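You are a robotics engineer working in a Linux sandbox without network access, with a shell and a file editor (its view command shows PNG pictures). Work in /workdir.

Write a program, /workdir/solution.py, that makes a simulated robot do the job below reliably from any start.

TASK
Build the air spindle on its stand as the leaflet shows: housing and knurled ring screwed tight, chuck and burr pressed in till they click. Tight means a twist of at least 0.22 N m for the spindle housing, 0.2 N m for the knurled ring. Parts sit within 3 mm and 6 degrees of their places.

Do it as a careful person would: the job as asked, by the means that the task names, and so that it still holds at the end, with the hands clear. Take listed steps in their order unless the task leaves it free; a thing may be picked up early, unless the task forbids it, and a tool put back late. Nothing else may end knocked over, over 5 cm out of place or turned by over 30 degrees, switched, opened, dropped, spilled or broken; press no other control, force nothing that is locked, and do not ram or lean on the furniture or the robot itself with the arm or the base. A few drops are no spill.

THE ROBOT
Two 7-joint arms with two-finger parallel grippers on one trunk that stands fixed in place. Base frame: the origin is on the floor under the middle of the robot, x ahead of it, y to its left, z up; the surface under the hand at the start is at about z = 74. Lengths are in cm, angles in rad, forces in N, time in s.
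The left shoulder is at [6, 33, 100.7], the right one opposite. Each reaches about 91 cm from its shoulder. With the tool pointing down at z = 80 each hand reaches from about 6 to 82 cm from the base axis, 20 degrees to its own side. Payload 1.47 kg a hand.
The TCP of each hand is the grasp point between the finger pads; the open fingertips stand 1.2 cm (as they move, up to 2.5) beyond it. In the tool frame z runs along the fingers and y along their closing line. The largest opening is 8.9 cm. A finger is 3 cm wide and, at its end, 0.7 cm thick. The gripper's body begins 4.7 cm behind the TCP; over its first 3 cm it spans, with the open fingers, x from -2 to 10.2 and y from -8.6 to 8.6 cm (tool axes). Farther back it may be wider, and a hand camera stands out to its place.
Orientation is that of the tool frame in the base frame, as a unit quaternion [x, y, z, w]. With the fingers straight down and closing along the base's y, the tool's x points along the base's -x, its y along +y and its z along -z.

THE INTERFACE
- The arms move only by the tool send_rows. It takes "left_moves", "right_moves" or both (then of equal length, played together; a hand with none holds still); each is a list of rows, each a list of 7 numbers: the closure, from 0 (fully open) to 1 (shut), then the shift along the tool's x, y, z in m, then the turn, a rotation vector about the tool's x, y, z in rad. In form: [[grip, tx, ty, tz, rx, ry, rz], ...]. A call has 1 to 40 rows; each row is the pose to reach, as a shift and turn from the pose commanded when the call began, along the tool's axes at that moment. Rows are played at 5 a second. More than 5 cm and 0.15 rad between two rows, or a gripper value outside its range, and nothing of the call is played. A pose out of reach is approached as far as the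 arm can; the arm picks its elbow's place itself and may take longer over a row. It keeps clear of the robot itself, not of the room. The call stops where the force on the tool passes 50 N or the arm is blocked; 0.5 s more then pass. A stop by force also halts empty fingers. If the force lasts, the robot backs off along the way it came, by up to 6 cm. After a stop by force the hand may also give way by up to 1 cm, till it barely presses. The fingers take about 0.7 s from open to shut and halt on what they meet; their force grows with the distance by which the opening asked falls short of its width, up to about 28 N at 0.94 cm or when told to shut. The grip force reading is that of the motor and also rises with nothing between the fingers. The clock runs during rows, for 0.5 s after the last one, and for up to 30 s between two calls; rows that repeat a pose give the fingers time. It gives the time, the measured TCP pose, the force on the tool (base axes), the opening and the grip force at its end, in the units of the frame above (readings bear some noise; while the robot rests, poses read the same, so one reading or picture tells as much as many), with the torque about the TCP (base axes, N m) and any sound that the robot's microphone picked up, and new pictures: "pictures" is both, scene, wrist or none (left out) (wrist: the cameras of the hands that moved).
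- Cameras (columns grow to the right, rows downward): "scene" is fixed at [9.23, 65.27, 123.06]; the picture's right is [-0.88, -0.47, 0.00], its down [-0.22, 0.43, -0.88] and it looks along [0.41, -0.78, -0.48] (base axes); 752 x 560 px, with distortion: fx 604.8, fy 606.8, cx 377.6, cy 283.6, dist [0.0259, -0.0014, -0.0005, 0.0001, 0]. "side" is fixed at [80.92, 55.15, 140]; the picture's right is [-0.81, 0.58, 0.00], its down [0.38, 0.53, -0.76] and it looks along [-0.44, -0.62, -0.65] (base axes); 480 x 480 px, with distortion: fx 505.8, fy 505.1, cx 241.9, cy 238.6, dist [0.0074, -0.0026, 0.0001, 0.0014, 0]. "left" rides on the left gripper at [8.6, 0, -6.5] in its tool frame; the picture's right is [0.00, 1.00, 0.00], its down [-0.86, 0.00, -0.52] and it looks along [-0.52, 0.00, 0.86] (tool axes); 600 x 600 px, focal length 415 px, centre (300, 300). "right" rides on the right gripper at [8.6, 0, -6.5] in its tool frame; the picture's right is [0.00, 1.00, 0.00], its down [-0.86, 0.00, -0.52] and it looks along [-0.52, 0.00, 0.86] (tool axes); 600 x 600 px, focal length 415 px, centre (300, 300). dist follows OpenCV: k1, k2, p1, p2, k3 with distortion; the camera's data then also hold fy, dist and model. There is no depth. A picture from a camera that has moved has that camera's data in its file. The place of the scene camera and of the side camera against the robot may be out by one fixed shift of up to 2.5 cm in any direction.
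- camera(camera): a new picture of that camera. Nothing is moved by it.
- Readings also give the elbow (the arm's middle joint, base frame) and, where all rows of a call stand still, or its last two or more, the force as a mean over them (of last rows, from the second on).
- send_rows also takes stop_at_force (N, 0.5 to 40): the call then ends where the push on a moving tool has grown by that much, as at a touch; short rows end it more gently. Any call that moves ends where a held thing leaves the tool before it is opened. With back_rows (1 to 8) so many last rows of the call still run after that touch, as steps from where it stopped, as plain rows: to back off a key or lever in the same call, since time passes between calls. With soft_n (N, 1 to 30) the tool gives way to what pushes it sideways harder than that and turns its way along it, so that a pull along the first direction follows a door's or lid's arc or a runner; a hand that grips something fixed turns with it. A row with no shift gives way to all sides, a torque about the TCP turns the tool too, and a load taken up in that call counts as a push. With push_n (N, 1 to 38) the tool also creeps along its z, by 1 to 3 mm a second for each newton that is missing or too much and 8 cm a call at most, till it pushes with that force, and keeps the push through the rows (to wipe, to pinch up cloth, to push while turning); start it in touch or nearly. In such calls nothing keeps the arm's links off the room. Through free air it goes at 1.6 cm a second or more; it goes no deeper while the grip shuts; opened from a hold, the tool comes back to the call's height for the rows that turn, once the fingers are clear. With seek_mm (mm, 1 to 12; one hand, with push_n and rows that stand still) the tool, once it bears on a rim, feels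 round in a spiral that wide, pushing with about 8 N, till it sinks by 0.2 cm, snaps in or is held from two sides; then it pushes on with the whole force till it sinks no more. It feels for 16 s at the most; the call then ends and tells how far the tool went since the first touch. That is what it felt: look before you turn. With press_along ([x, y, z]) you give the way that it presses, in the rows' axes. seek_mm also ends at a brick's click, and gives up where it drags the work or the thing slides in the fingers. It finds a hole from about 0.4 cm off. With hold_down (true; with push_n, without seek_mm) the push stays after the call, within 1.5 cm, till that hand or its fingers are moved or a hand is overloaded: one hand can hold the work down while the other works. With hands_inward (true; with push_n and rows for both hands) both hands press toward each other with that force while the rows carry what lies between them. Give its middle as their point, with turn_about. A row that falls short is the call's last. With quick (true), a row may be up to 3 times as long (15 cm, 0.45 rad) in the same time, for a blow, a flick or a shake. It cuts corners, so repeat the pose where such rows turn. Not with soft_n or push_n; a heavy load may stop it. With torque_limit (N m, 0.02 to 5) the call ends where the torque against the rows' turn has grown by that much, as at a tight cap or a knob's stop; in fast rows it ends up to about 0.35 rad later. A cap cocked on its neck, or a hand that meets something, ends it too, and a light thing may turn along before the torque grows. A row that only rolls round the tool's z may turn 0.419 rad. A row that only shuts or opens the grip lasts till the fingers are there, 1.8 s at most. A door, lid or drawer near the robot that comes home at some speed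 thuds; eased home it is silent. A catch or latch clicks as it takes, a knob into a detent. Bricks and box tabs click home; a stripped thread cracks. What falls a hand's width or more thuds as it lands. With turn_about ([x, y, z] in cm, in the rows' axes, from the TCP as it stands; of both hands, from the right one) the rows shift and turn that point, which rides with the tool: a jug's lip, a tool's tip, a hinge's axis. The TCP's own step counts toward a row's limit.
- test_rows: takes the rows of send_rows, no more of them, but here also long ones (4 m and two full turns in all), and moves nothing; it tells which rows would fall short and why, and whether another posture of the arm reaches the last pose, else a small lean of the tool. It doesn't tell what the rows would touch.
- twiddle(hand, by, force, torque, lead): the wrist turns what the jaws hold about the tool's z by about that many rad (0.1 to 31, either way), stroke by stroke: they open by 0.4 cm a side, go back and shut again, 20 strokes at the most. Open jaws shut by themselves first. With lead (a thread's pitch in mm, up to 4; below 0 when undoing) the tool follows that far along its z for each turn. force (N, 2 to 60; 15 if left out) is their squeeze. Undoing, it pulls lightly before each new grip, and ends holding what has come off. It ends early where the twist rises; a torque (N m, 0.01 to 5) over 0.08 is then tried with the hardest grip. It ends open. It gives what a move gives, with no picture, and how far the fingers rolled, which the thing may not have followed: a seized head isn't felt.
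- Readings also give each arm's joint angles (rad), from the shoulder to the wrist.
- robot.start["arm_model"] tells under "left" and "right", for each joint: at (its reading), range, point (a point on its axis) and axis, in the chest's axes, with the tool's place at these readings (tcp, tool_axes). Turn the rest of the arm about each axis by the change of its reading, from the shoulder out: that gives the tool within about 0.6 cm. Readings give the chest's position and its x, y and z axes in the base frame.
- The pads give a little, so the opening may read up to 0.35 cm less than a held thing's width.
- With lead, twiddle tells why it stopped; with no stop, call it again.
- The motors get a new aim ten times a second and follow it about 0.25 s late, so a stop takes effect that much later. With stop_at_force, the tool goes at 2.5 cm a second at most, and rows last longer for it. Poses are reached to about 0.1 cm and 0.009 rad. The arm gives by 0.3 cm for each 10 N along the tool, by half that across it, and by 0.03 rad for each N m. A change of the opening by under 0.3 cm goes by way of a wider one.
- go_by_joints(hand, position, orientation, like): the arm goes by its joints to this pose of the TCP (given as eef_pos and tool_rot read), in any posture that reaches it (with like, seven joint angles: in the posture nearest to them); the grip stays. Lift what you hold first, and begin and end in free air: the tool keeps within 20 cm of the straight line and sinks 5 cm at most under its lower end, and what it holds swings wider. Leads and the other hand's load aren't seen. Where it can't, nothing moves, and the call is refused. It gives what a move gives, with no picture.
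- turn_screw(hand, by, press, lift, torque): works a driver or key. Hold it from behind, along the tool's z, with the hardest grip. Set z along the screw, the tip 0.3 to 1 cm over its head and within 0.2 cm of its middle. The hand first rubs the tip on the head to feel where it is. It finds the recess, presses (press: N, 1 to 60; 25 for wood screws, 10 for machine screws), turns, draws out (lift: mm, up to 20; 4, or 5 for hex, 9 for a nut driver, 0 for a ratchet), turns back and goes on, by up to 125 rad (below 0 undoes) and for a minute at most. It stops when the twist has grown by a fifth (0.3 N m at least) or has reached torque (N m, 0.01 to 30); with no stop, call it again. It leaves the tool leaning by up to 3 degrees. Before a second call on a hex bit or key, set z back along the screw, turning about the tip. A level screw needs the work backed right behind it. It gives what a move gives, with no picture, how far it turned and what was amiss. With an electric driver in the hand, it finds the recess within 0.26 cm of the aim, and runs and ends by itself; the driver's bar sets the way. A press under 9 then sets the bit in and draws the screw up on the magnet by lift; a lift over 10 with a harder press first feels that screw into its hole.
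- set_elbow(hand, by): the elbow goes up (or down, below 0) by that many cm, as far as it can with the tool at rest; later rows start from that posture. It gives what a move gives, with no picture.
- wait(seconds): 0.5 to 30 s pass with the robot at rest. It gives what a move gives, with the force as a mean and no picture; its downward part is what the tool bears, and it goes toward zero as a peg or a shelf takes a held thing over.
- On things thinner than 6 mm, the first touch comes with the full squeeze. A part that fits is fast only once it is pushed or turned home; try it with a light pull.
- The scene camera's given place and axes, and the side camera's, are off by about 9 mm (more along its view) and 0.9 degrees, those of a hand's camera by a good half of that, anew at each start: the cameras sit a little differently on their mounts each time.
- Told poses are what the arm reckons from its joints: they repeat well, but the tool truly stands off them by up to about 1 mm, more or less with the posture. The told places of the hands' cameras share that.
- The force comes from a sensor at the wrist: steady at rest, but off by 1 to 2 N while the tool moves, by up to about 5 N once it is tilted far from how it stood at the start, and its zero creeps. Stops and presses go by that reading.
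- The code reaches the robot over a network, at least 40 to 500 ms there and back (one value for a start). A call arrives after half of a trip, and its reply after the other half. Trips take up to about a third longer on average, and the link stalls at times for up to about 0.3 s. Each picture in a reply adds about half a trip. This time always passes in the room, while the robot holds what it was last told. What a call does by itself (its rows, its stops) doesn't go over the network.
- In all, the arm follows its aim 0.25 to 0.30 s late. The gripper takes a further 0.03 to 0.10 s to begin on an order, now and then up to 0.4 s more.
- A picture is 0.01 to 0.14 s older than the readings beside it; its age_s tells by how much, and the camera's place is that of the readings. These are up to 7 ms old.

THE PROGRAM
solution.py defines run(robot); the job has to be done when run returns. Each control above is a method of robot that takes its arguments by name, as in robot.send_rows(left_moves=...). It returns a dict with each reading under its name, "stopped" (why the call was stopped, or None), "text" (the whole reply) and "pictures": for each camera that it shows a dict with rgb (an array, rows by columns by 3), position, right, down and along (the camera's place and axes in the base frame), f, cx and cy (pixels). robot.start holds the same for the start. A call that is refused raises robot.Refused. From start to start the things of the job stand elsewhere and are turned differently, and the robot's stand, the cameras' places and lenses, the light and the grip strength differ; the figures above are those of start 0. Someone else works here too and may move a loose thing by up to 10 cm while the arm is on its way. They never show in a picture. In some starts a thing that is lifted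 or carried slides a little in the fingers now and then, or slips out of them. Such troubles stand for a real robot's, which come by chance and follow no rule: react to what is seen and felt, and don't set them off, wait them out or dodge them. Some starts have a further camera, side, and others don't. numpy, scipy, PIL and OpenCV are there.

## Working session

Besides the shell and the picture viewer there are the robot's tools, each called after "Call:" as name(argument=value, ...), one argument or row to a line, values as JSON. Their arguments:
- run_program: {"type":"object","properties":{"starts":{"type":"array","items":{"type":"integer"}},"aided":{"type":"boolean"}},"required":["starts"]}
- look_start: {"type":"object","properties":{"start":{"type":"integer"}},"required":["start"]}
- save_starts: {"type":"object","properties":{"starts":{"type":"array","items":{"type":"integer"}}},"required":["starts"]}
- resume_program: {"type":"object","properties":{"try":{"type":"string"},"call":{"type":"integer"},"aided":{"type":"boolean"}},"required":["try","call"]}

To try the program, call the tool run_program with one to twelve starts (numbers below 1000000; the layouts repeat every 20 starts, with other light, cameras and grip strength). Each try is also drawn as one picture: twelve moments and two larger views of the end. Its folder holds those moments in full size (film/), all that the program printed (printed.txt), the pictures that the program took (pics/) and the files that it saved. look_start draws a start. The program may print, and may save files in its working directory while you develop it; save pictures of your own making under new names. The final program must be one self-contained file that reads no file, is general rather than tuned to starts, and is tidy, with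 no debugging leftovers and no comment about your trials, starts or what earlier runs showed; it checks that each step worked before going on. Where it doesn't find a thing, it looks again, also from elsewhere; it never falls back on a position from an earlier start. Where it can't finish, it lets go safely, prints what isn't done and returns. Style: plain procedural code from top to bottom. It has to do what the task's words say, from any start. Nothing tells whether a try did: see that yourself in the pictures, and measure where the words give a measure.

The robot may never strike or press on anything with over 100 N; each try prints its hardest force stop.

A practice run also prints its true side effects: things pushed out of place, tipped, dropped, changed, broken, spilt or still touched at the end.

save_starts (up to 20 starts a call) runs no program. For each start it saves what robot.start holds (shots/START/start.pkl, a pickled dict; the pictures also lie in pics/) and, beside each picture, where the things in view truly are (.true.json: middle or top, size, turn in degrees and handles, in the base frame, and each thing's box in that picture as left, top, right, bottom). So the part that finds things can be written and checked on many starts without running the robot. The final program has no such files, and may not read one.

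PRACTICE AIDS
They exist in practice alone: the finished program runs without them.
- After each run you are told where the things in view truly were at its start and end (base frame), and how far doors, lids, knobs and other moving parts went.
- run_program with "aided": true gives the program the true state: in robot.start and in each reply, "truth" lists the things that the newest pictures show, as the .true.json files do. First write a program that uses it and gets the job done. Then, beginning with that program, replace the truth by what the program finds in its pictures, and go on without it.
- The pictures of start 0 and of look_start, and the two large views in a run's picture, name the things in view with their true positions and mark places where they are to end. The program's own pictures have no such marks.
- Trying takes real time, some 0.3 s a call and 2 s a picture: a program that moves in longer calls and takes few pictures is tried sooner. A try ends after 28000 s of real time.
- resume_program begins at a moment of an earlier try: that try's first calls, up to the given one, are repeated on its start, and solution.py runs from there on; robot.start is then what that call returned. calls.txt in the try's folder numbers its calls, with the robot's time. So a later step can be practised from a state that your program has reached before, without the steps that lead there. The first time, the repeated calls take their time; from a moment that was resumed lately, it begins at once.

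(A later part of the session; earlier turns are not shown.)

```bash
cd /workdir; cat src/50_move.py src/60_survey.py
```

```text
# ---------------------------------------------------------------- moving the arms

class Trouble(Exception):
    """A step did not go as it should."""


def pose_in(reply, hand):
    return frame(Rotation.from_quat(reply[hand + "_tool_rot"]).as_matrix(), reply[hand + "_eef_pos"])


def note(reply):
    readings.update({name: value for name, value in reply.items() if name != "pictures"})
    sounds.update(sound for sound in ("snap", "click") if sound in str(reply.get("heard")))
    tool.update({hand: pose_in(reply, hand) for hand in HANDS})
    return reply


def gap_of(hand):
    return readings[hand + "_finger_gap"]


def pointing(yaw, lean=0.0):
    """The tool's axes: fingers down and the camera toward the robot, leant toward the camera, then turned."""
    return turn("z", yaw) @ turn("y", -lean) @ DOWN


def yaw_of(pose):
    return np.degrees(np.arctan2(-pose[0, 1], pose[1, 1]))


def to_wrist(hand, pose):
    return pose[:3, 3] - WRIST_LENGTH * pose[:3, 2] - (6, 33 * HANDS[hand], 100.7)


def arm_heading(hand, pose):
    x, y, _ = to_wrist(hand, pose)
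    return np.degrees(np.arctan2(y, x))


def roll_of(hand, pose):
    """Roughly the last joint's angle, in degrees from one end of its range."""
    return (yaw_of(pose) - arm_heading(hand, pose)) % 360


def stretch(hand, pose):
    """How far the wrist's middle joint is from the shoulder."""
    x, y, z = to_wrist(hand, pose) @ pose[:3, :3]
    return np.hypot(np.hypot(x, y) - WRIST_OFFSET, z)


def reachable(hand, pose):
    """Whether the arm gets there with its camera clear of the trunk and of the other hand, and has not failed there."""
    x, y, _ = apply(pose, MOUNT[:3, 3])
    failed = any(hand == owner and norm(pose[:2, 3] - other[:2, 3]) < 2 and norm(pose[:3, :3] - other[:3, :3]) < 0.5
                 for owner, other in barred)
    return (14 < stretch(hand, pose) < ARM_REACH and 20 < roll_of(hand, pose) < 340
            and (x > 19 or abs(y) > 28) and HANDS[hand] * pose[1, 3] > -28 and not failed)


def between(start, end, share):
    swing = Rotation.from_rotvec(share * rotvec(inverse(start) @ end)).as_matrix()
    return frame(start[:3, :3] @ swing, start[:3, 3] + share * (end[:3, 3] - start[:3, 3]))


def steps_to(start, end, step=4.5):
    count = int(max(norm(end[:3, 3] - start[:3, 3]) / step, norm(rotvec(inverse(start) @ end)) / 0.145)) + 1
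    return [between(start, end, (k + 1) / count) for k in range(count)]


def rows_of(hand, poses):
    relative = [inverse(tool[hand]) @ pose for pose in poses]
    return [[float(closure[hand]), *(pose[:3, 3] / 100).tolist(), *rotvec(pose).tolist()] for pose in relative]


def play(robot, hand, poses, **options):
    """Lead the tool through the poses, one a row. Tells why the arm stopped, or None."""
    for first in range(0, len(poses), 40):
        if first:
            tool[hand] = poses[first - 1]
        reply = note(robot.send_rows(**{hand + "_moves": rows_of(hand, poses[first:first + 40])}, **options))
        if reply["stopped"]:
            return reply["stopped"]
    return None


def move(robot, hand, pose, step=4.5, **options):
    return play(robot, hand, steps_to(tool[hand], pose, step), **options)


def feel(robot, hand, poses, force):
    """Lead the tool slowly through the poses till it meets something. Tells whether it did."""
    stopped = play(robot, hand, poses, stop_at_force=force)
    if stopped and "as much as was asked" not in stopped:
        raise Trouble(stopped)
    return bool(stopped)


def set_gap(robot, hand, gap):
    closure[hand] = np.clip(1 - gap / OPEN_GAP, 0, 1)
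    note(robot.send_rows(**{hand + "_moves": [[float(closure[hand])] + [0.0] * 6]}))
    return gap_of(hand)


def stay(robot, hand, rows, **options):
    return note(robot.send_rows(**{hand + "_moves": [[float(closure[hand])] + [0.0] * 6] * rows}, **options))


def look(robot, hand):
    view = make_view(hand, robot.camera(camera=hand)["pictures"][hand], gap_of(hand))
    tool[hand] = view["tool"]
    return view


def hand_boxes(gap):
    """The hand as boxes in the tool's frame with y taken without sign: finger, links, body, camera, wrist."""
    half, tip = gap / 2, tip_reach(gap)
    return np.array([
        [(-1.6, half, tip - 4), (1.6, half + 0.7, tip)], [(-0.9, half, tip - 4), (0.9, half + 1.4, tip - 1.1)],
        [(-1.6, half, -5), (1.6, half + 2.2, tip - 3.5)], [(-1.7, half, -9), (1.7, half + 3.4, tip - 5.2)],
        [(-1.7, 0, -9.5), (1.7, half + 5, -4.7)], [(-3, 0, -17), (3, 5.4, -4.7)], [(3, 0, -13), (10.3, 1.8, -4.6)],
        [(-6.2, 0, -13), (0, 3, -8.4)], [(-4.6, 0, -31), (4.6, 4.6, -11)]])


def distance_to(boxes, points):
    outside = np.maximum(np.maximum(boxes[:, :1] - points, points - boxes[:, 1:]), 0)
    return np.sqrt((outside * outside).sum(2).min(1, initial=400.0))


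def clearance(pose, gap, points, load=None):
    """How near the hand and what it holds come to the points. The hand's bulk is given more room than its fingers."""
    local = apply(inverse(pose), points)
    local = local[(np.hypot(local[:, 0], local[:, 1]) < 13) & (local[:, 2] < 15)]
    folded = np.float32(local[local[:, 2] < 5])
    folded[:, 1] = np.abs(folded[:, 1])
    nearest = (distance_to(np.float32(hand_boxes(gap)), folded) - (0, 0, 0.1, 0.3, 0.3, 0.3, 0.5, 0.5, 1)).min()
    if load:
        inner = apply(inverse(load["grip"]), local)
        nearest = min(nearest, distance_to(np.array([bounds(load["kind"])]), inner)[0])
    return nearest


def obstacles(near, radius=22.0, without=()):
    """Points on everything known within the radius of a place."""
    things = [thing for thing in fixtures + loose + built if not any(thing is other for other in without)]
    points = np.vstack([apply(thing["pose"], skin_of(thing["kind"], 1.0 if thing["kind"] == "leaflet" else 0.45))
                        for thing in things] + [np.zeros((0, 3))])
    return points[norm(points[:, :2] - near[:2], axis=1) < radius]


def lowest_of(pose, gap, load=None):
    """The height of the lowest point of the fingers, and that of the rest of the hand or of what it holds."""
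    lows = [apply(pose, box_corners(low * (1, 0, 1) - high * (0, 1, 0), high))[:, 2].min() for low, high in hand_boxes(gap)]
    if load:
        lows.append(apply(pose @ load["grip"], skin_of(load["kind"], 0.45))[:, 2].min())
    return min(lows[:3]), min(lows[3:])


def swing(hand, start, end, step):
    """Poses from start to end that roll the hand the way its last joint allows."""
    joint = np.degrees(readings[hand + "_joint angles"][6]) * HANDS[hand] + 180
    roll = joint + wrap(roll_of(hand, start) - joint)
    yaw = roll_of(hand, end) - roll + wrap(arm_heading(hand, end) - arm_heading(hand, start))
    unrolled = end @ frame(turn("z", yaw))
    angle = np.hypot(np.radians(yaw), norm(rotvec(inverse(start) @ unrolled)))
    count = int(max(norm(end[:3, 3] - start[:3, 3]) / step, angle / 0.14)) + 1
    return [between(start, unrolled, share) @ frame(turn("z", -yaw * share)) for share in np.arange(1, count + 1) / count]


def way_over(hand, goal, gap, bend, points):
    """Poses to the goal on an arc that bends aside by so much, each high enough to clear all on the way to it."""
    start, load = tool[hand], held.get(hand)
    solid = load or dict(kind="ring", grip=frame(pos=(0, 0, 1)))
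    way = [start] + swing(hand, start, goal, 3.3 if load else 4.5)
    aside = bend * unit(np.cross(goal[:3, 3] - start[:3, 3], (0, 0, 1)))
    way = [shifted(pose, *aside * np.sin(angle)) for pose, angle in zip(way, np.linspace(0, np.pi, len(way)))]
    heights = []
    for before, after in zip(way, way[1:]):
        height = min(start[2, 3], goal[2, 3]) if load else min(before[2, 3], after[2, 3])
        for pose in (before, between(before, after, 0.5), after):
            height = max(height, BENCH_Z + (2.5 if load else TALLEST) + pose[2, 3] - min(lowest_of(pose, gap, load)))
            while height < BENCH_Z + 35 and (room := clearance(at_height(pose, height), gap, points, solid)) < 1.3:
                height += 1.6 - room
        heights.append(height)
    heights = np.minimum(np.maximum.accumulate(heights), np.maximum.accumulate(heights[::-1])[::-1])
    corners = np.maximum(np.r_[start[2, 3], heights], np.r_[heights, goal[2, 3]])
    slope = np.arange(len(corners))
    corners = (corners - 4.5 * np.abs(slope - slope[:, None])).max(1)
    return [at_height(pose, height) for pose, height in zip(way, corners)]


def awkwardness(hand, way, points):
    """A way is the worse for carrying, the longer and higher it is and the more of it leads over other things."""
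    total = 0.0
    for before, pose in zip(way, way[1:]):
        part = dict(kind=held[hand]["kind"], pose=pose @ held[hand]["grip"])
        over = norm(points[:, :2] - middle_of(part)[:2], axis=1).min(initial=20) < radius_of(part["kind"]) + 1.5
        outside = pose[0, 3] < fixtures[0]["pose"][0, 3] - 17 or stretch(hand, pose) > ARM_REACH
        total += norm(pose[:3, 3] - before[:3, 3]) * (bottom_of(part) - BENCH_Z + 8 * over + 40 * outside)
    return total


def travel(robot, hand, goal, gap=None):
    """Go to the goal over or round all that is in the way. An empty hand may change its gap as it goes."""
    start, speed = tool[hand], 2.4 if hand in held else 4.8
    distance = norm(start[:2, 3] - goal[:2, 3])
    points = obstacles((start[:3, 3] + goal[:3, 3]) / 2, distance / 2 + 22)[::2]
    bends = np.array([0, 1, -1, 2, -2, 3, -3]) * min(4, distance / 6) if hand in held and distance > 8 else [0]
    ways = [way_over(hand, goal, max(gap_of(hand), gap or 0), bend, points) for bend in bends]
    way = min(ways, key=lambda way: awkwardness(hand, way, points)) if hand in held else ways[0]
    rise = steps_to(start, way[0], 2.0) + way[:1] if way[0][2, 3] > start[2, 3] + 0.2 else []
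    if gap is not None:
        if rise and abs(gap - gap_of(hand)) > 0.3:
            check(play(robot, hand, rise))
            tool[hand], rise = rise[-1], []
        closure[hand] = np.clip(1 - gap / OPEN_GAP, 0, 1)
    across = [pose for before, after in zip(way, way[1:]) for pose in steps_to(before, after, speed)]
    check(play(robot, hand, rise + across + way[-1:] + steps_to(way[-1], goal, min(speed, 3.0))))
    if norm(tool[hand][:3, 3] - goal[:3, 3]) > 0.8 or norm(rotvec(inverse(tool[hand]) @ goal)) > 0.06:
        barred.append((hand, goal))
        raise Trouble("the arm fell short of its goal")


def check(stopped):
    if stopped:
        raise Trouble(stopped)


def park(robot, hand):
    """Take the hand to its own side, out of the other's way, and bring its elbow back up if it has drifted aside."""
    side = HANDS[hand]
    if norm(tool[hand][:3, 3] - (32, 52 * side, 98)) > 2:
        roll = np.clip(roll_of(hand, tool[hand]), 60, 300)
        travel(robot, hand, frame(pointing(roll + 36 * side), (32, 52 * side, 98)))
    if elbow_drift(hand) > 0.5:
        note(robot.go_by_joints(hand=hand, position=readings[hand + "_eef_pos"], orientation=readings[hand + "_tool_rot"],
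                                like=ELBOW_UP + [readings[hand + "_joint angles"][6]]))


def elbow_drift(hand):
    return abs(readings[hand + "_joint angles"][2])


def other_hand(hand):
    return "left" if hand == "right" else "right"


# ---------------------------------------------------------------- looking over the bench

def look_down_on(robot, hand, x, y, height):
    """A picture from straight above a place, or from as near to that as the arm reaches."""
    axes = pointing(90 * HANDS[hand], -31)
    pose = frame(axes, (x, y, BENCH_Z + height) - axes @ MOUNT[:3, 3])
    while stretch(hand, pose) > ARM_REACH:
        pose = shifted(pose, *-unit(to_wrist(hand, pose)[:2]))
    travel(robot, hand, pose, OPEN_GAP)
    return look(robot, hand)


def first_view(robot, hand):
    """The hand's picture at the start. A told place of the camera that is off by more than the noise is allowed for."""
    picture = robot.start["pictures"][hand]
    told = apply(inverse(pose_in(robot.start, hand)), picture["position"])
    if norm(told - MOUNT[:3, 3]) > 0.16:
        told_mount[hand] = frame(MOUNT[:3, :3], told)
    view = make_view(hand, picture, robot.start[hand + "_finger_gap"])
    calibrate(hand, [view])
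    return view


def overview(robot, middle, offset):
    """Pictures of the whole bench round its middle, by both hands."""
    views = []
    for hand, side in HANDS.items():
        park(robot, other_hand(hand))
        for x, y in ((-10, 29), (8, 27), (0, 6)):
            views.append(look_down_on(robot, hand, min(middle[0] + x + offset, 68), middle[1] + side * (y + offset), 38))
    return views


def find_fixtures(views):
    if not find("stand", 1, views, fixtures):
        raise Trouble("the stand is nowhere to be seen")
    stand = frame(turn("z", wrap(yaw_of(fixtures[0]["pose"]), 180)), (*fixtures[0]["pose"][:2, 3], BENCH_Z))
    fixtures[:] = [dict(kind="stand", pose=stand), dict(kind="base", pose=stand)]
    fixtures.append(dict(kind="fitting", pose=stand @ frame(turn("y", 90), (3.0, 0, 2.7))))
    find("long rack", 2, views, fixtures)
    find("short rack", 1, views, fixtures)
    fixtures.append(find_leaflet(views, stand))


def survey(robot, offset):
    """Calibrate the cameras and find the fixtures and all parts."""
    first = [first_view(robot, hand) for hand in HANDS]
    fixtures.clear()
    stands = find("stand", 1, first, [])
    views = overview(robot, stands[0]["pose"][:2, 3] if stands else (52, 0), offset)
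    for hand in HANDS:
        own = [view for view in first + views if view["hand"] == hand]
        if not calibrate(hand, own):
            raise Trouble(f"the {hand} camera does not show its fingers clearly")
        bench_tint[hand] = np.median([view["bench"] for view in own], axis=0)
    find_fixtures(views)
    for kind, count in COUNTS.items():
        missing = count - len(find(kind, count, views + first, loose))
        lost.extend(dict(kind=kind, pose=fixtures[0]["pose"]) for _ in range(missing))
    dbg("SURVEY", len(fixtures), len(loose), [t["kind"] for t in loose if not upright(t)], [t["kind"] for t in lost])


def search(robot, thing):
    """Look for a lost part: round the place where it was last seen and in its seat, then over the whole bench."""
    kind, stand = thing["kind"], fixtures[0]["pose"][:2, 3]
    at_work = norm(middle_of(thing)[:2] - stand) < 12
    last = (middle_of(thing)[:2] + 3 * at_work * stand) / (1 + 3 * at_work)
    places = [stand + (x, y) for x in (-11, 11) for y in (-32, -11, 11, 32)] + [stand + (0, -58), stand + (0, 58)]
    places.sort(key=lambda place: norm(place - last))
    views, seated = [], dict(score=0.0)
    for number, place in enumerate([last - 4, last + 5] + places):
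        x, y = np.clip(place, (32, -62), (min(68, stand[0] + 14), 62))
        hand = "left" if (y if number > 1 else last[1]) > 0 else "right"
        park(robot, other_hand(hand))
        views.append(look_down_on(robot, hand, x, y, max(38 if number > 1 else 31, top_of_work() - BENCH_Z + 19)))
        if number == 1 and at_work and kind == STEPS[len(built)][0]:
            seated = max((seen_in_seat(views, seat) for seat in open_seats()), key=lambda seen: seen["score"])
        if seated["score"] > CLEAR:
            break
        least = LIKELY if number > len(places) else SURE
        if number and find(kind, 1, views, loose, max(least, seated["score"])):
            dbg("FOUND", kind, middle_of(loose[-1]), "up %.2f score %.2f views %d" % (loose[-1]["pose"][2, 2], loose[-1]["score"], len(views)))
            check_work(views[:2 * at_work], [])
            return
    if seated["score"] < 0.3:
        mistaken.clear()
        raise Trouble(f"the {kind} is nowhere to be seen")
    dbg("FOUND", kind, "in seat", seated["home"], seated["score"])
    take_stock(seated)
```

```bash
cd /workdir; cat src/70_pick.py
```

```text
# ---------------------------------------------------------------- picking parts up
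# A hold is the tool's pose in the part's frame; a grip is the part's pose in the tool's frame.

def top_hold(kind, yaw=0.0, slide=0.0):
    """The hold from above with which a part is built in; slide moves the part along the fingers' width."""
    width, height, offset = GRIPS[kind]
    axes = pointing(yaw)
    return frame(axes, (0, 0, height) - axes @ (offset + slide, 0, tip_reach(width)))


def holds(part):
    """The holds that lead to building a part in, as (cost, style, hold, width): by its top, or by its foot to pass it."""
    kind, pose = part["kind"], part["pose"]
    yaws = (0, 180) if kind == "vane" else range(0, 360, 15)
    if upright(part):
        slides = (0,) if kind in ("vane", "piston") + SCREWED else (0, 0.6, -0.6)
        return [(2 * abs(slide), "top", top_hold(kind, yaw, slide), GRIPS[kind][0]) for slide in slides for yaw in yaws]
    width, reach = FOOT_GRIPS[kind]
    if pose[2, 2] < -0.9:
        return [(3, "foot", frame(pointing(yaw, 180), (0, 0, reach - tip_reach(width))), width) for yaw in yaws]
    level = np.degrees(np.arctan2(pose[2, 1], pose[2, 0]))
    if kind == "vane":
        level = 90 * round(level / 90)
        width = width if level % 180 else GRIPS[kind][0]
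    found = [(0, "top", top_hold(kind, yaw + level * (kind != "vane")), GRIPS[kind][0]) for yaw in yaws]
    for yaw in (level, level + 180):
        for lean in (90, -90):
            axes = pointing(yaw, lean)
            hold = frame(axes, (0, 0, reach - 1.6) - axes @ (0, 0, tip_reach(width) - 1.0))
            sunk = max(0.0, floor_under(part) + 0.1 - lowest_of(pose @ hold, width)[0]) / max(0.5, -(pose @ hold)[2, 2])
            hold = hold @ frame(pos=(0, 0, -sunk))
            if sunk < 1 and plan_passing("left", dict(kind=kind, grip=inverse(hold), width=width))[0] > 0.1:
                found.append((2, "foot", hold, width))
    return [(cost, style, hold, width) for cost, style, hold, width in found
            if (pose @ hold)[2, 2] < -0.6 and lowest_of(pose @ hold, width)[0] > floor_under(part) + 0.05]


def pinches_at(part, height, sides, extra):
    """Holds with the ends of the fingers at a height of the part; each side is a heading and a roll about its axis."""
    kind, pose = part["kind"], part["pose"]
    point, axis = apply(pose, (0, 0, height)), pose[:3, 2]
    skin, floor = apply(pose, skin_of(kind, 0.3)) - point, floor_under(part)
    found = []
    for (yaw, roll), lean in itertools.product(sides, range(-45, 46, 15)):
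        axes = Rotation.from_rotvec(roll * axis).as_matrix() @ pointing(yaw, lean)
        x, y, z = (skin @ axes).T
        for slide in (0, 0.6, -0.6, 1.0, -1.0, 1.3, -1.3):
            across = y[(np.abs(x + slide) < 1.5) & (z < 0.3)]
            if axes[2, 2] > -0.6 or not len(across) or np.ptp(across) > 7.4:
                continue
            width = np.ptp(across)
            touching = frame(axes, point + axes @ (-slide, across.min() + width / 2, -tip_reach(width)))
            spare = lowest_of(touching, width)[0] - floor - 0.08 - 0.7 * abs(axes[2, 1])
            depth = min(0.7, spare / -axes[2, 2])
            if depth > (-0.2 if kind == "vane" else 0.04 + 0.04 * width * (abs(axis[2]) < 0.9)):
                hold = inverse(pose) @ touching @ frame(pos=(0, 0, depth))
                stays_askew = abs(hold[2, 2]) < 0.65 and radius_of(kind) > 0.7 * length_of(kind)
                cost = 8 + extra + abs(lean) / 30 + 2 * abs(roll) + 1.3 * slide ** 2 - 2 * depth + 5 * stays_askew
                found.append((cost, "pinch", hold, width))
    return found


def pinches(part):
    """Holds that only serve to take the part to a better place."""
    kind, axis = part["kind"], part["pose"][:3, 2]
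    if abs(axis[2]) > 0.9:
        sides = [(yaw_of(part["pose"]) + yaw, 0) for yaw in range(0, 360, 90 if kind == "vane" else 15)]
    else:
        heading = np.degrees(np.arctan2(axis[1], axis[0]))
        rolls = (0,) if kind == "vane" else (0, 0.3, -0.3, 0.6, -0.6)
        sides = [(heading + yaw, roll) for yaw in (0, 180) for roll in rolls]
        sides += [(heading + 90, 0), (heading - 90, 0)] * (kind in FLAT_ENDED and bool(abs(axis[2]) < 0.2))
    return sorted(pinches_at(part, PINCH_HEIGHTS[kind], sides, 0), key=lambda entry: entry[0])


def slant_pinches(part):
    """Pinches from all sides and near the ends, for a part that lies against something."""
    heading, found = np.degrees(np.arctan2(part["pose"][1, 2], part["pose"][0, 2])), []
    for share, yaw in itertools.product((0.2, 0.5, 0.8), range(0, 360, 15)):
        extra = 6 + 5 * abs(share - 0.5) + abs(wrap(yaw, 180)) / 20
        found += pinches_at(part, share * length_of(part["kind"]), [(heading + yaw, 0)], extra)
    return sorted(found, key=lambda entry: entry[0])


def floor_under(part):
    return max(BENCH_Z, bottom_of(part))


def room_at(pose, gap, points, load=None):
    """The least clearance of the hand on its way straight down to the pose."""
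    room = clearance(pose, gap, points, load)
    return room if room <= 0 else min(room, *(clearance(shifted(pose, z=z), gap, points, load) for z in (2.5, 5, 8)))


def plan_pick(part, ways, ignored=()):
    """The best of these ways of taking a part as (cost, hand, style, hold, width, opening), or an infinite cost."""
    kind = part["kind"]
    able = {hand: plan_setting(hand, dict(kind=kind, grip=inverse(top_hold(kind)))) is not None for hand in HANDS}
    points, best = obstacles(middle_of(part), 28, [part, *ignored]), (np.inf,)
    for (cost, style, hold, width), hand in itertools.product(ways(part), HANDS):
        pose = part["pose"] @ hold
        relayed = style != "pinch" and not able[hand if style == "top" else other_hand(hand)]
        cost += 5 * relayed + abs(roll_of(hand, pose) - roll_of(hand, tool[hand])) / 400 + stretch(hand, pose) / 60
        if cost < best[0] and reachable(hand, pose) and reachable(hand, shifted(pose, z=10)) \
                and lowest_of(pose, width)[1] > BENCH_Z + 0.8:
            for margin in (0.7, 0.35):
                room = room_at(pose, width + 2 * margin, points)
                total = cost + (0.7 - margin) * 2 + 3 * max(0, 1.2 - room) ** 2 + 10 * (room < 0.2)
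                if room > 0.02 and total < best[0]:
                    best = (total, hand, style, hold, width, width + 2 * margin)
    return best


def hemming_in(part):
    """The loose parts that would have to go for a hand to get at this one."""
    movable = [thing for thing in loose if thing is not part and not in_rack(thing)]
    cost, *plan = min((plan_pick(part, ways, movable) for ways in (holds, pinches)), key=lambda plan: plan[0])
    if cost == np.inf:
        return []
    _, _, hold, _, gap = plan
    return [thing for thing in movable
            if room_at(part["pose"] @ hold, gap, apply(thing["pose"], skin_of(thing["kind"], 0.45))) < 0.3]


def easiest(parts):
    """That one of the parts which is easiest to take, and the plan for it; None if none can be taken."""
    options = [((np.inf,), None)]
    for ways, enough in ((holds, 9), (pinches, 20), (slant_pinches, np.inf)):
        options += [(plan_pick(part, ways), part) for part in parts]
        plan, part = min(options, key=lambda option: option[0][0])
        if plan[0] < enough:
            return part, plan
    return None


def choose_part(kind):
    """A loose part of this kind, or else a part that hems it in, and the plan for taking it."""
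    parts = [thing for thing in loose if thing["kind"] == kind]
    if choice := easiest(parts) or easiest([thing for part in parts for thing in hemming_in(part)]):
        return choice
    barred.clear()
    forget(parts[0])
    lost.append(parts[0])
    raise Trouble(f"no hand can get at the {kind}")


def in_hand(hand):
    return dict(kind=held[hand]["kind"], pose=tool[hand] @ held[hand]["grip"])


def holding(hand):
    """Whether something keeps the fingers from shutting as far as they were told."""
    return gap_of(hand) > (1 - closure[hand]) * OPEN_GAP + min(0.25, 0.5 * held[hand]["width"])


def same_width(hand):
    return holding(hand) and abs(gap_of(hand) - held[hand]["width"]) < 0.45


def fit_grip(hand, view, spread, start=None):
    """The held part as the picture shows it, in the tool's frame."""
    part = dict(kind=held[hand]["kind"], pose=held[hand]["grip"] if start is None else start)
    return refine(part, [dict(view, tool=np.eye(4))], spread, (6, 4, 2, 2), [])


def slid_grips(hand, view, tilts, shifts, spread):
    """The likeliest ways in which the held part sits, of those with these tilts and shifts between the fingers."""
    load = held[hand]
    middle = frame(pos=apply(load["grip"], (0, 0, length_of(load["kind"]) / 2)))
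    tilted = [dict(kind=load["kind"], pose=middle @ frame(turn("y", tilt)) @ inverse(middle) @ load["grip"]) for tilt in tilts]
    swept = sorted((sweep(part, [dict(view, tool=np.eye(4))], shifts) for part in tilted), key=lambda part: -part["score"])
    return [fit_grip(hand, view, spread, part["pose"]) for part in swept[:3]]


def follow_grip(hand, view):
    """Measure again how the held part sits: it may have slid or tilted in the fingers."""
    def ends(pose):
        return apply(pose, [(0, 0, 0), (0, 0, length_of(load["kind"]))]) - MOUNT[:3, 3]

    def differs(part):
        # A change along the line of sight alone is more likely the fit's error than a slide.
        return norm(np.cross(ends(part["pose"]), unit(ends(load["grip"]))), axis=1).max() > 0.1

    def credit(part):
        return part["share"] - (part is not level) * (0.08 + min(0.1, 0.15 * norm(middle_of(part) - middle_of(still))))

    load, free = held[hand], (0.15, 0.02, 0.15, 0, 0.05, 0)
    still = fit_grip(hand, view, (0.2, 0.02, 0, 0, 0, 0))
    level, = slid_grips(hand, view, [0], np.outer(np.arange(-0.5, 0.51, 0.03), (1, 0, 0)), (0.2, 0.02, 0, 0, 0, 0))
    level = level if level["share"] > still["share"] + 0.03 else still
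    fits = [level, fit_grip(hand, view, free)]
    for tilts, reach in (([0], 0.9), (range(-24, 25, 4), 0.3), (range(-24, 25, 4), 0.9), (range(-45, 46, 5), 3.6)):
        if reach < 1 or max(part["share"] for part in fits) < 0.7 * load["share"]:
            fits += slid_grips(hand, view, tilts, grid(reach, max(0.06, reach / 24))[:, [0, 2, 1]], free)
    best = max(fits, key=credit)
    dbg("  inhand", level["pose"][:3, 3] - load["grip"][:3, 3], "%.2f, moved %.2f" % (level["share"], best["share"]))
    if differs(best): dbg("  SLID?", load["kind"], middle_of(best) - middle_of(still), "%.1f deg" % np.degrees(rotvec(best["pose"] @ inverse(load["grip"])))[1], "%.2f>%.2f" % (level["share"], best["share"]))
    load["grip"] = (best if differs(best) else level)["pose"]


def close_on(robot, hand, part, style, width):
    """Shut the fingers on the part and measure how it sits in them."""
    set_gap(robot, hand, 0 if style == "pinch" else width - 1.2)
    view = look(robot, hand)
    grip = inverse(tool[hand]) @ part["pose"]
    if style == "top" and part["kind"] != "vane":
        grip = frame(DOWN, grip[:3, 3])
    off_middle = apply(grip, (0, 0, length_of(part["kind"]) / 2))[1]
    held[hand] = dict(kind=part["kind"], grip=shifted(grip, y=-off_middle), style=style, width=width, rest=part["pose"])
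    if not (holding(hand) if style == "pinch" else same_width(hand)):
        del held[hand]
        set_gap(robot, hand, max(width, gap_of(hand)) + 0.8)
        raise Trouble(f"the fingers did not close on the {part['kind']}")
    measured = fit_grip(hand, view, (0.2, 0.02, 0, 0, 0, 0))
    if style == "top" and part["kind"] == "rotor":
        measured["pose"][:3, :3] = with_slots(measured, dict(view, tool=np.eye(4)), [])["pose"][:3, :3]
    dbg("  gap", gap_of(hand), "grip", grip[:3, 3], "->", measured["pose"][:3, 3], "%.2f" % measured["share"])
    held[hand].update(grip=measured["pose"], share=measured["share"], width=gap_of(hand))


def locate(part, views):
    """The part as close pictures show it near the place where it was thought to be."""
    kind = part["kind"]
    if in_rack(part):
        rack = min(fixtures, key=lambda thing: norm(middle_of(thing) - middle_of(part)))
        motion, _ = correction([rack, part], views[-1:], (0.5, 0.5, 0, 0, 0, 0.02), (7, 4, 2), fixtures + loose)
        tries = [judged(dict(part, pose=motion @ part["pose"]), views[-1:], (0.02, 0.05, 0, 0, 0, 0))]
    else:
        spread = (1, 1, 0, 0, 0, 0 if upright(part) and kind != "vane" else 0.2)
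        tries = [judged(sweep(part, views, grid(0.6, 0.1)), views, spread, (5, 3, 2, 2))]
        if kind == "piston":
            tries.append(best_at(kind, middle_of(part), resting_poses(kind)[:1], views))
    if max(thing["score"] for thing in tries) < SURE or not upright(part):
        tries.append(best_at(kind, middle_of(part), resting_poses(kind), views))
    best = max(tries, key=lambda thing: merit(thing) - clashes(thing) + 0.04 * (thing is tries[0]))
    askew = judged(best, views, (0.3, 0.3, 0.3, 0.1, 0.1, 0.1 * (not upright(best))), (6, 4, 2, 2))
    return askew if askew["score"] > best["score"] + 0.15 and not in_rack(best) else best


def free_places():
    """Places on the bench that both hands reach well, each with its distance from the nearest thing."""
    stand = fixtures[0]["pose"][:3, 3]
    points = obstacles(stand, 50)[:, :2]
    places = [place for place in (stand[0], 0, BENCH_Z) + grid(21, 3) if max(30, stand[0] - 16) < place[0] < stand[0] + 13
              and all(stretch(hand, frame(DOWN, place)) < 61 for hand in HANDS)]
    return [(place, min(norm(points - place[:2], axis=1).min(), (place[0] - stand[0] + 26) / 2)) for place in places]


def plan_placing(hand):
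    """How the held part is to rest on the bench, so that it can be taken well from there."""
    load = held[hand]
    kind, rests = load["kind"], [np.eye(3)]
    if load["style"] != "top":
        rests = [load["rest"][:3, :3]] + [np.eye(3), turn("y", 180)] * (kind not in WOBBLY)
    points, options = obstacles(fixtures[0]["pose"][:3, 3], 50), []
    places = sorted(((norm(place[:2] - tool[hand][:2, 3]) / 12 - min(room, 7), place) for place, room in free_places()),
                    key=lambda entry: entry[0])
    for (cost, place), rest, yaw in itertools.product(places[:10], on_bench(kind, rests), range(0, 360, 20)):
        part = dict(kind=kind, pose=frame(turn("z", yaw), place) @ rest)
        pose = part["pose"] @ inverse(load["grip"])
        tips, bulk = lowest_of(pose, load["width"])
        if pose[2, 2] < -0.59 and tips > BENCH_Z - 0.9 and bulk > BENCH_Z + 0.5 and reachable(hand, pose):
            room = room_at(pose, load["width"] + 1, points, load)
            turning = abs(roll_of(hand, pose) - roll_of(hand, tool[hand]))
            options.append((cost + 3 * max(0, 2 - room) ** 2 + turning / 100 - 3 * upright(part), part))
    if not options:
        raise Trouble(f"there is no place to put the {kind} down")
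    parts = [part for _, part in sorted(options, key=lambda option: option[0])[:60]]
    return next((part for part in parts if plan_pick(right_way_up(part), holds)[0] < 5.5), parts[0])


def right_way_up(part):
    """The same part; if it is alike at both ends, with its upper end taken for its top."""
    return turned_over(part) if part["kind"] in REVERSIBLE and part["pose"][2, 2] < -0.1 else part


def turned_over(part):
    return dict(part, pose=part["pose"] @ frame(turn("y", 180), (0, 0, length_of(part["kind"]))))


def pick(robot, kind):
    """Take a loose part of this kind, or learn from the pictures on the way that things lie otherwise."""
    part, (_, hand, style, hold, width, gap) = choose_part(kind)
    pose = part["pose"] @ hold
    dbg("PLAN", part["kind"], hand, style, "cost %.1f" % _, middle_of(part), "roll %.0f stretch %.1f gap %.1f" % (roll_of(hand, pose), stretch(hand, pose), gap))
    tips = lowest_of(pose, gap)[0]
    near = max(3.0, apply(part["pose"], skin_of(part["kind"], 0.45))[:, 2].max() + 0.8 - tips)
    high = max(near, BENCH_Z + TALLEST - tips)
    park(robot, other_hand(hand))
    travel(robot, hand, shifted(pose, z=high), gap)
    views = [look(robot, hand)]
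    if review(views[0]):
        return
    if high > near + 1.5:
        check(move(robot, hand, shifted(pose, z=near), 2.0))
        views.append(look(robot, hand))
        if review(views[1]):
            return
    forget(part)
    seen = locate(part, views)
    dbg("PICK", kind, hand, "seen", seen["pose"][:3, 3], seen["pose"][:3, 3] - part["pose"][:3, 3], "up %.2f score %.2f share %.2f" % (seen["pose"][2, 2], seen["score"], seen["share"]))
    if seen["score"] < LIKELY:
        lost.append(part)
        mistaken.append(part)
        return
    loose.append(seen)
    if norm(middle_of(seen) - middle_of(part)) > 0.6 or norm(rotvec(inverse(part["pose"]) @ seen["pose"])) > 0.2:
        return
    pose = seen["pose"] @ hold
    above = at_height(pose, tool[hand][2, 3] - 0.3)
    flat = tips < floor_under(part) + 0.12
    barred.append((hand, pose))
    feel(robot, hand, [above] + steps_to(above, shifted(pose, z=-0.3 * flat), 0.3 if flat else 1.0), 3.5 if flat else 5)
    if tool[hand][2, 3] > pose[2, 3] + 0.25:
        forget(seen)
        lost.append(seen)
        raise Trouble(f"the hand met something on its way down to the {part['kind']}")
    close_on(robot, hand, seen, style, width)
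    barred.pop()
    forget(seen)


def release(robot, hand):
    """Open the fingers a little. Gives the part where the hand left it."""
    part = in_hand(hand)
    set_gap(robot, hand, gap_of(hand) + 0.8)
    del held[hand]
    return part


def put_down(robot, hand):
    """Set the held part on a free place of the bench."""
    part = plan_placing(hand)
    dbg("PUTDOWN", part["kind"], middle_of(part), "up %.2f" % part["pose"][2, 2])
    park(robot, other_hand(hand))
    travel(robot, hand, shifted(part["pose"] @ inverse(held[hand]["grip"]), z=2))
    follow_grip(hand, look(robot, hand))
    pose = part["pose"] @ inverse(held[hand]["grip"])
    above = shifted(pose, z=1.2)
    feel(robot, hand, steps_to(tool[hand], above, 0.4) + steps_to(above, shifted(pose, z=-0.6), 0.25), 3.5)
    release(robot, hand)
    loose.append(right_way_up(part))


def hand_points(pose, gap):
    """Points all over a hand."""
    points = np.vstack([np.stack(np.meshgrid(*[np.linspace(a, b, int((b - a) / 0.8) + 2) for a, b in zip(low, high)]), -1).reshape(-1, 3)
                        for low, high in hand_boxes(gap)])
    return apply(pose, np.vstack([points, points * (1, -1, 1)]))


def plan_passing(giver, load):
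    """For passing a part, each hand leaning to its own side: the room between them, the giver's axes, the taker's hold."""
    kind, side, flipped = load["kind"], HANDS[giver], load["grip"][2, 2] > 0.7
    closing = 0 if kind == "vane" else yaw_of(inverse(load["grip"]))
    options = [(-np.inf, 0.0, None, None)]
    for sign, roll in itertools.product((1, -1), (45, -45) if flipped and kind != "chuck" else (0,)):
        giving = frame(pointing(-90 * side * sign, (90 if flipped else 45) * sign) @ turn("z", roll))
        points = hand_points(giving, load["width"])
        for yaw in range(0, 360, 180 if kind == "vane" else 90):
            hold = top_hold(kind, closing + yaw)
            taking = giving @ load["grip"] @ hold
            if taking[2, 2] < 0.3 and side * taking[1, 2] > 0.3:
                room, before = (clearance(drawn_back(taking, by), GRIPS[kind][0] + 1.2, points) for by in (0, 2))
                ease = flipped * (giving[2, 0] + taking[2, 0]) - abs(taking[2, 1]) + taking[0, 0] / 2
                options.append((min(room, 0.2) + min(before, 2) / 10 + ease / 50, room, giving[:3, :3], hold))
    return max(options, key=lambda option: option[0])[1:]


def drawn_back(pose, distance):
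    return pose @ frame(pos=(0, 0, -distance))


def passing_place(load, axes, hold):
    """The giver's pose over a free place of the bench, no higher than both hands need."""
    points = obstacles(fixtures[0]["pose"][:3, 3], 70)
    places = sorted((entry for entry in free_places() if entry[0][0] > 35),
                    key=lambda entry: abs(entry[0][1]) / 6 - min(entry[1], 7))
    for height, (place, _) in itertools.product(range(20 if axes[2, 2] > -0.3 else 8, 45, 3), places[:10]):
        giving = frame(axes, place + (0, 0, height))
        poses = [drawn_back(pose, by) for pose in (giving, giving @ load["grip"] @ hold) for by in (0, 7, 14, 20)]
        if min(clearance(giving, 7, points, load), *(clearance(pose, 7, points) for pose in poses)) > 2:
            return giving
    raise Trouble("there is no room for both hands")


def pass_over(robot, giver):
    """Pass a part that is held by its foot to the other hand, which takes it by its top."""
    taker, kind = other_hand(giver), held[giver]["kind"]
    width, height, _ = GRIPS[kind]
    _, axes, hold = plan_passing(giver, held[giver])
    back = max(3.5, length_of(kind) - height + 1.5)
    travel(robot, giver, passing_place(held[giver], axes, hold))
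    travel(robot, taker, drawn_back(in_hand(giver)["pose"] @ hold, 20), width + 1.4)
    follow_grip(giver, look(robot, giver))
    check(move(robot, taker, drawn_back(in_hand(giver)["pose"] @ hold, back), 3.0))
    view = look(robot, taker)
    view["free"] &= ~shadow(view, [apply(tool[giver], lump) for lump in finger_lumps(gap_of(giver))], 2) \
        | shadow_of(view, [in_hand(giver)], 8)
    own = dict(view, tool=np.eye(4))
    part = dict(kind=kind, pose=inverse(tool[taker]) @ in_hand(giver)["pose"])
    seen = refine(sweep(part, [own], grid(0.4, 0.05)), [own], (0.2, 0.2, 0.05, 0.01, 0.01, 0), others=[])
    dbg("PASS", kind, seen["pose"][:3, 3] - part["pose"][:3, 3], np.degrees(rotvec(seen["pose"] @ inverse(part["pose"]))), "%.2f" % seen["share"])
    part = dict(kind=kind, pose=tool[taker] @ seen["pose"])
    pose = part["pose"] @ hold
    feel(robot, taker, steps_to(drawn_back(pose, back), pose, 0.4), 4)
    try:
        close_on(robot, taker, part, "top", width)
        release(robot, giver)
    finally:
        empty = giver if taker in held else taker
        clear = drawn_back(tool[empty], 6)
        play(robot, empty, steps_to(tool[empty], clear, 1.5) + steps_to(clear, drawn_back(clear, 14)))
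```

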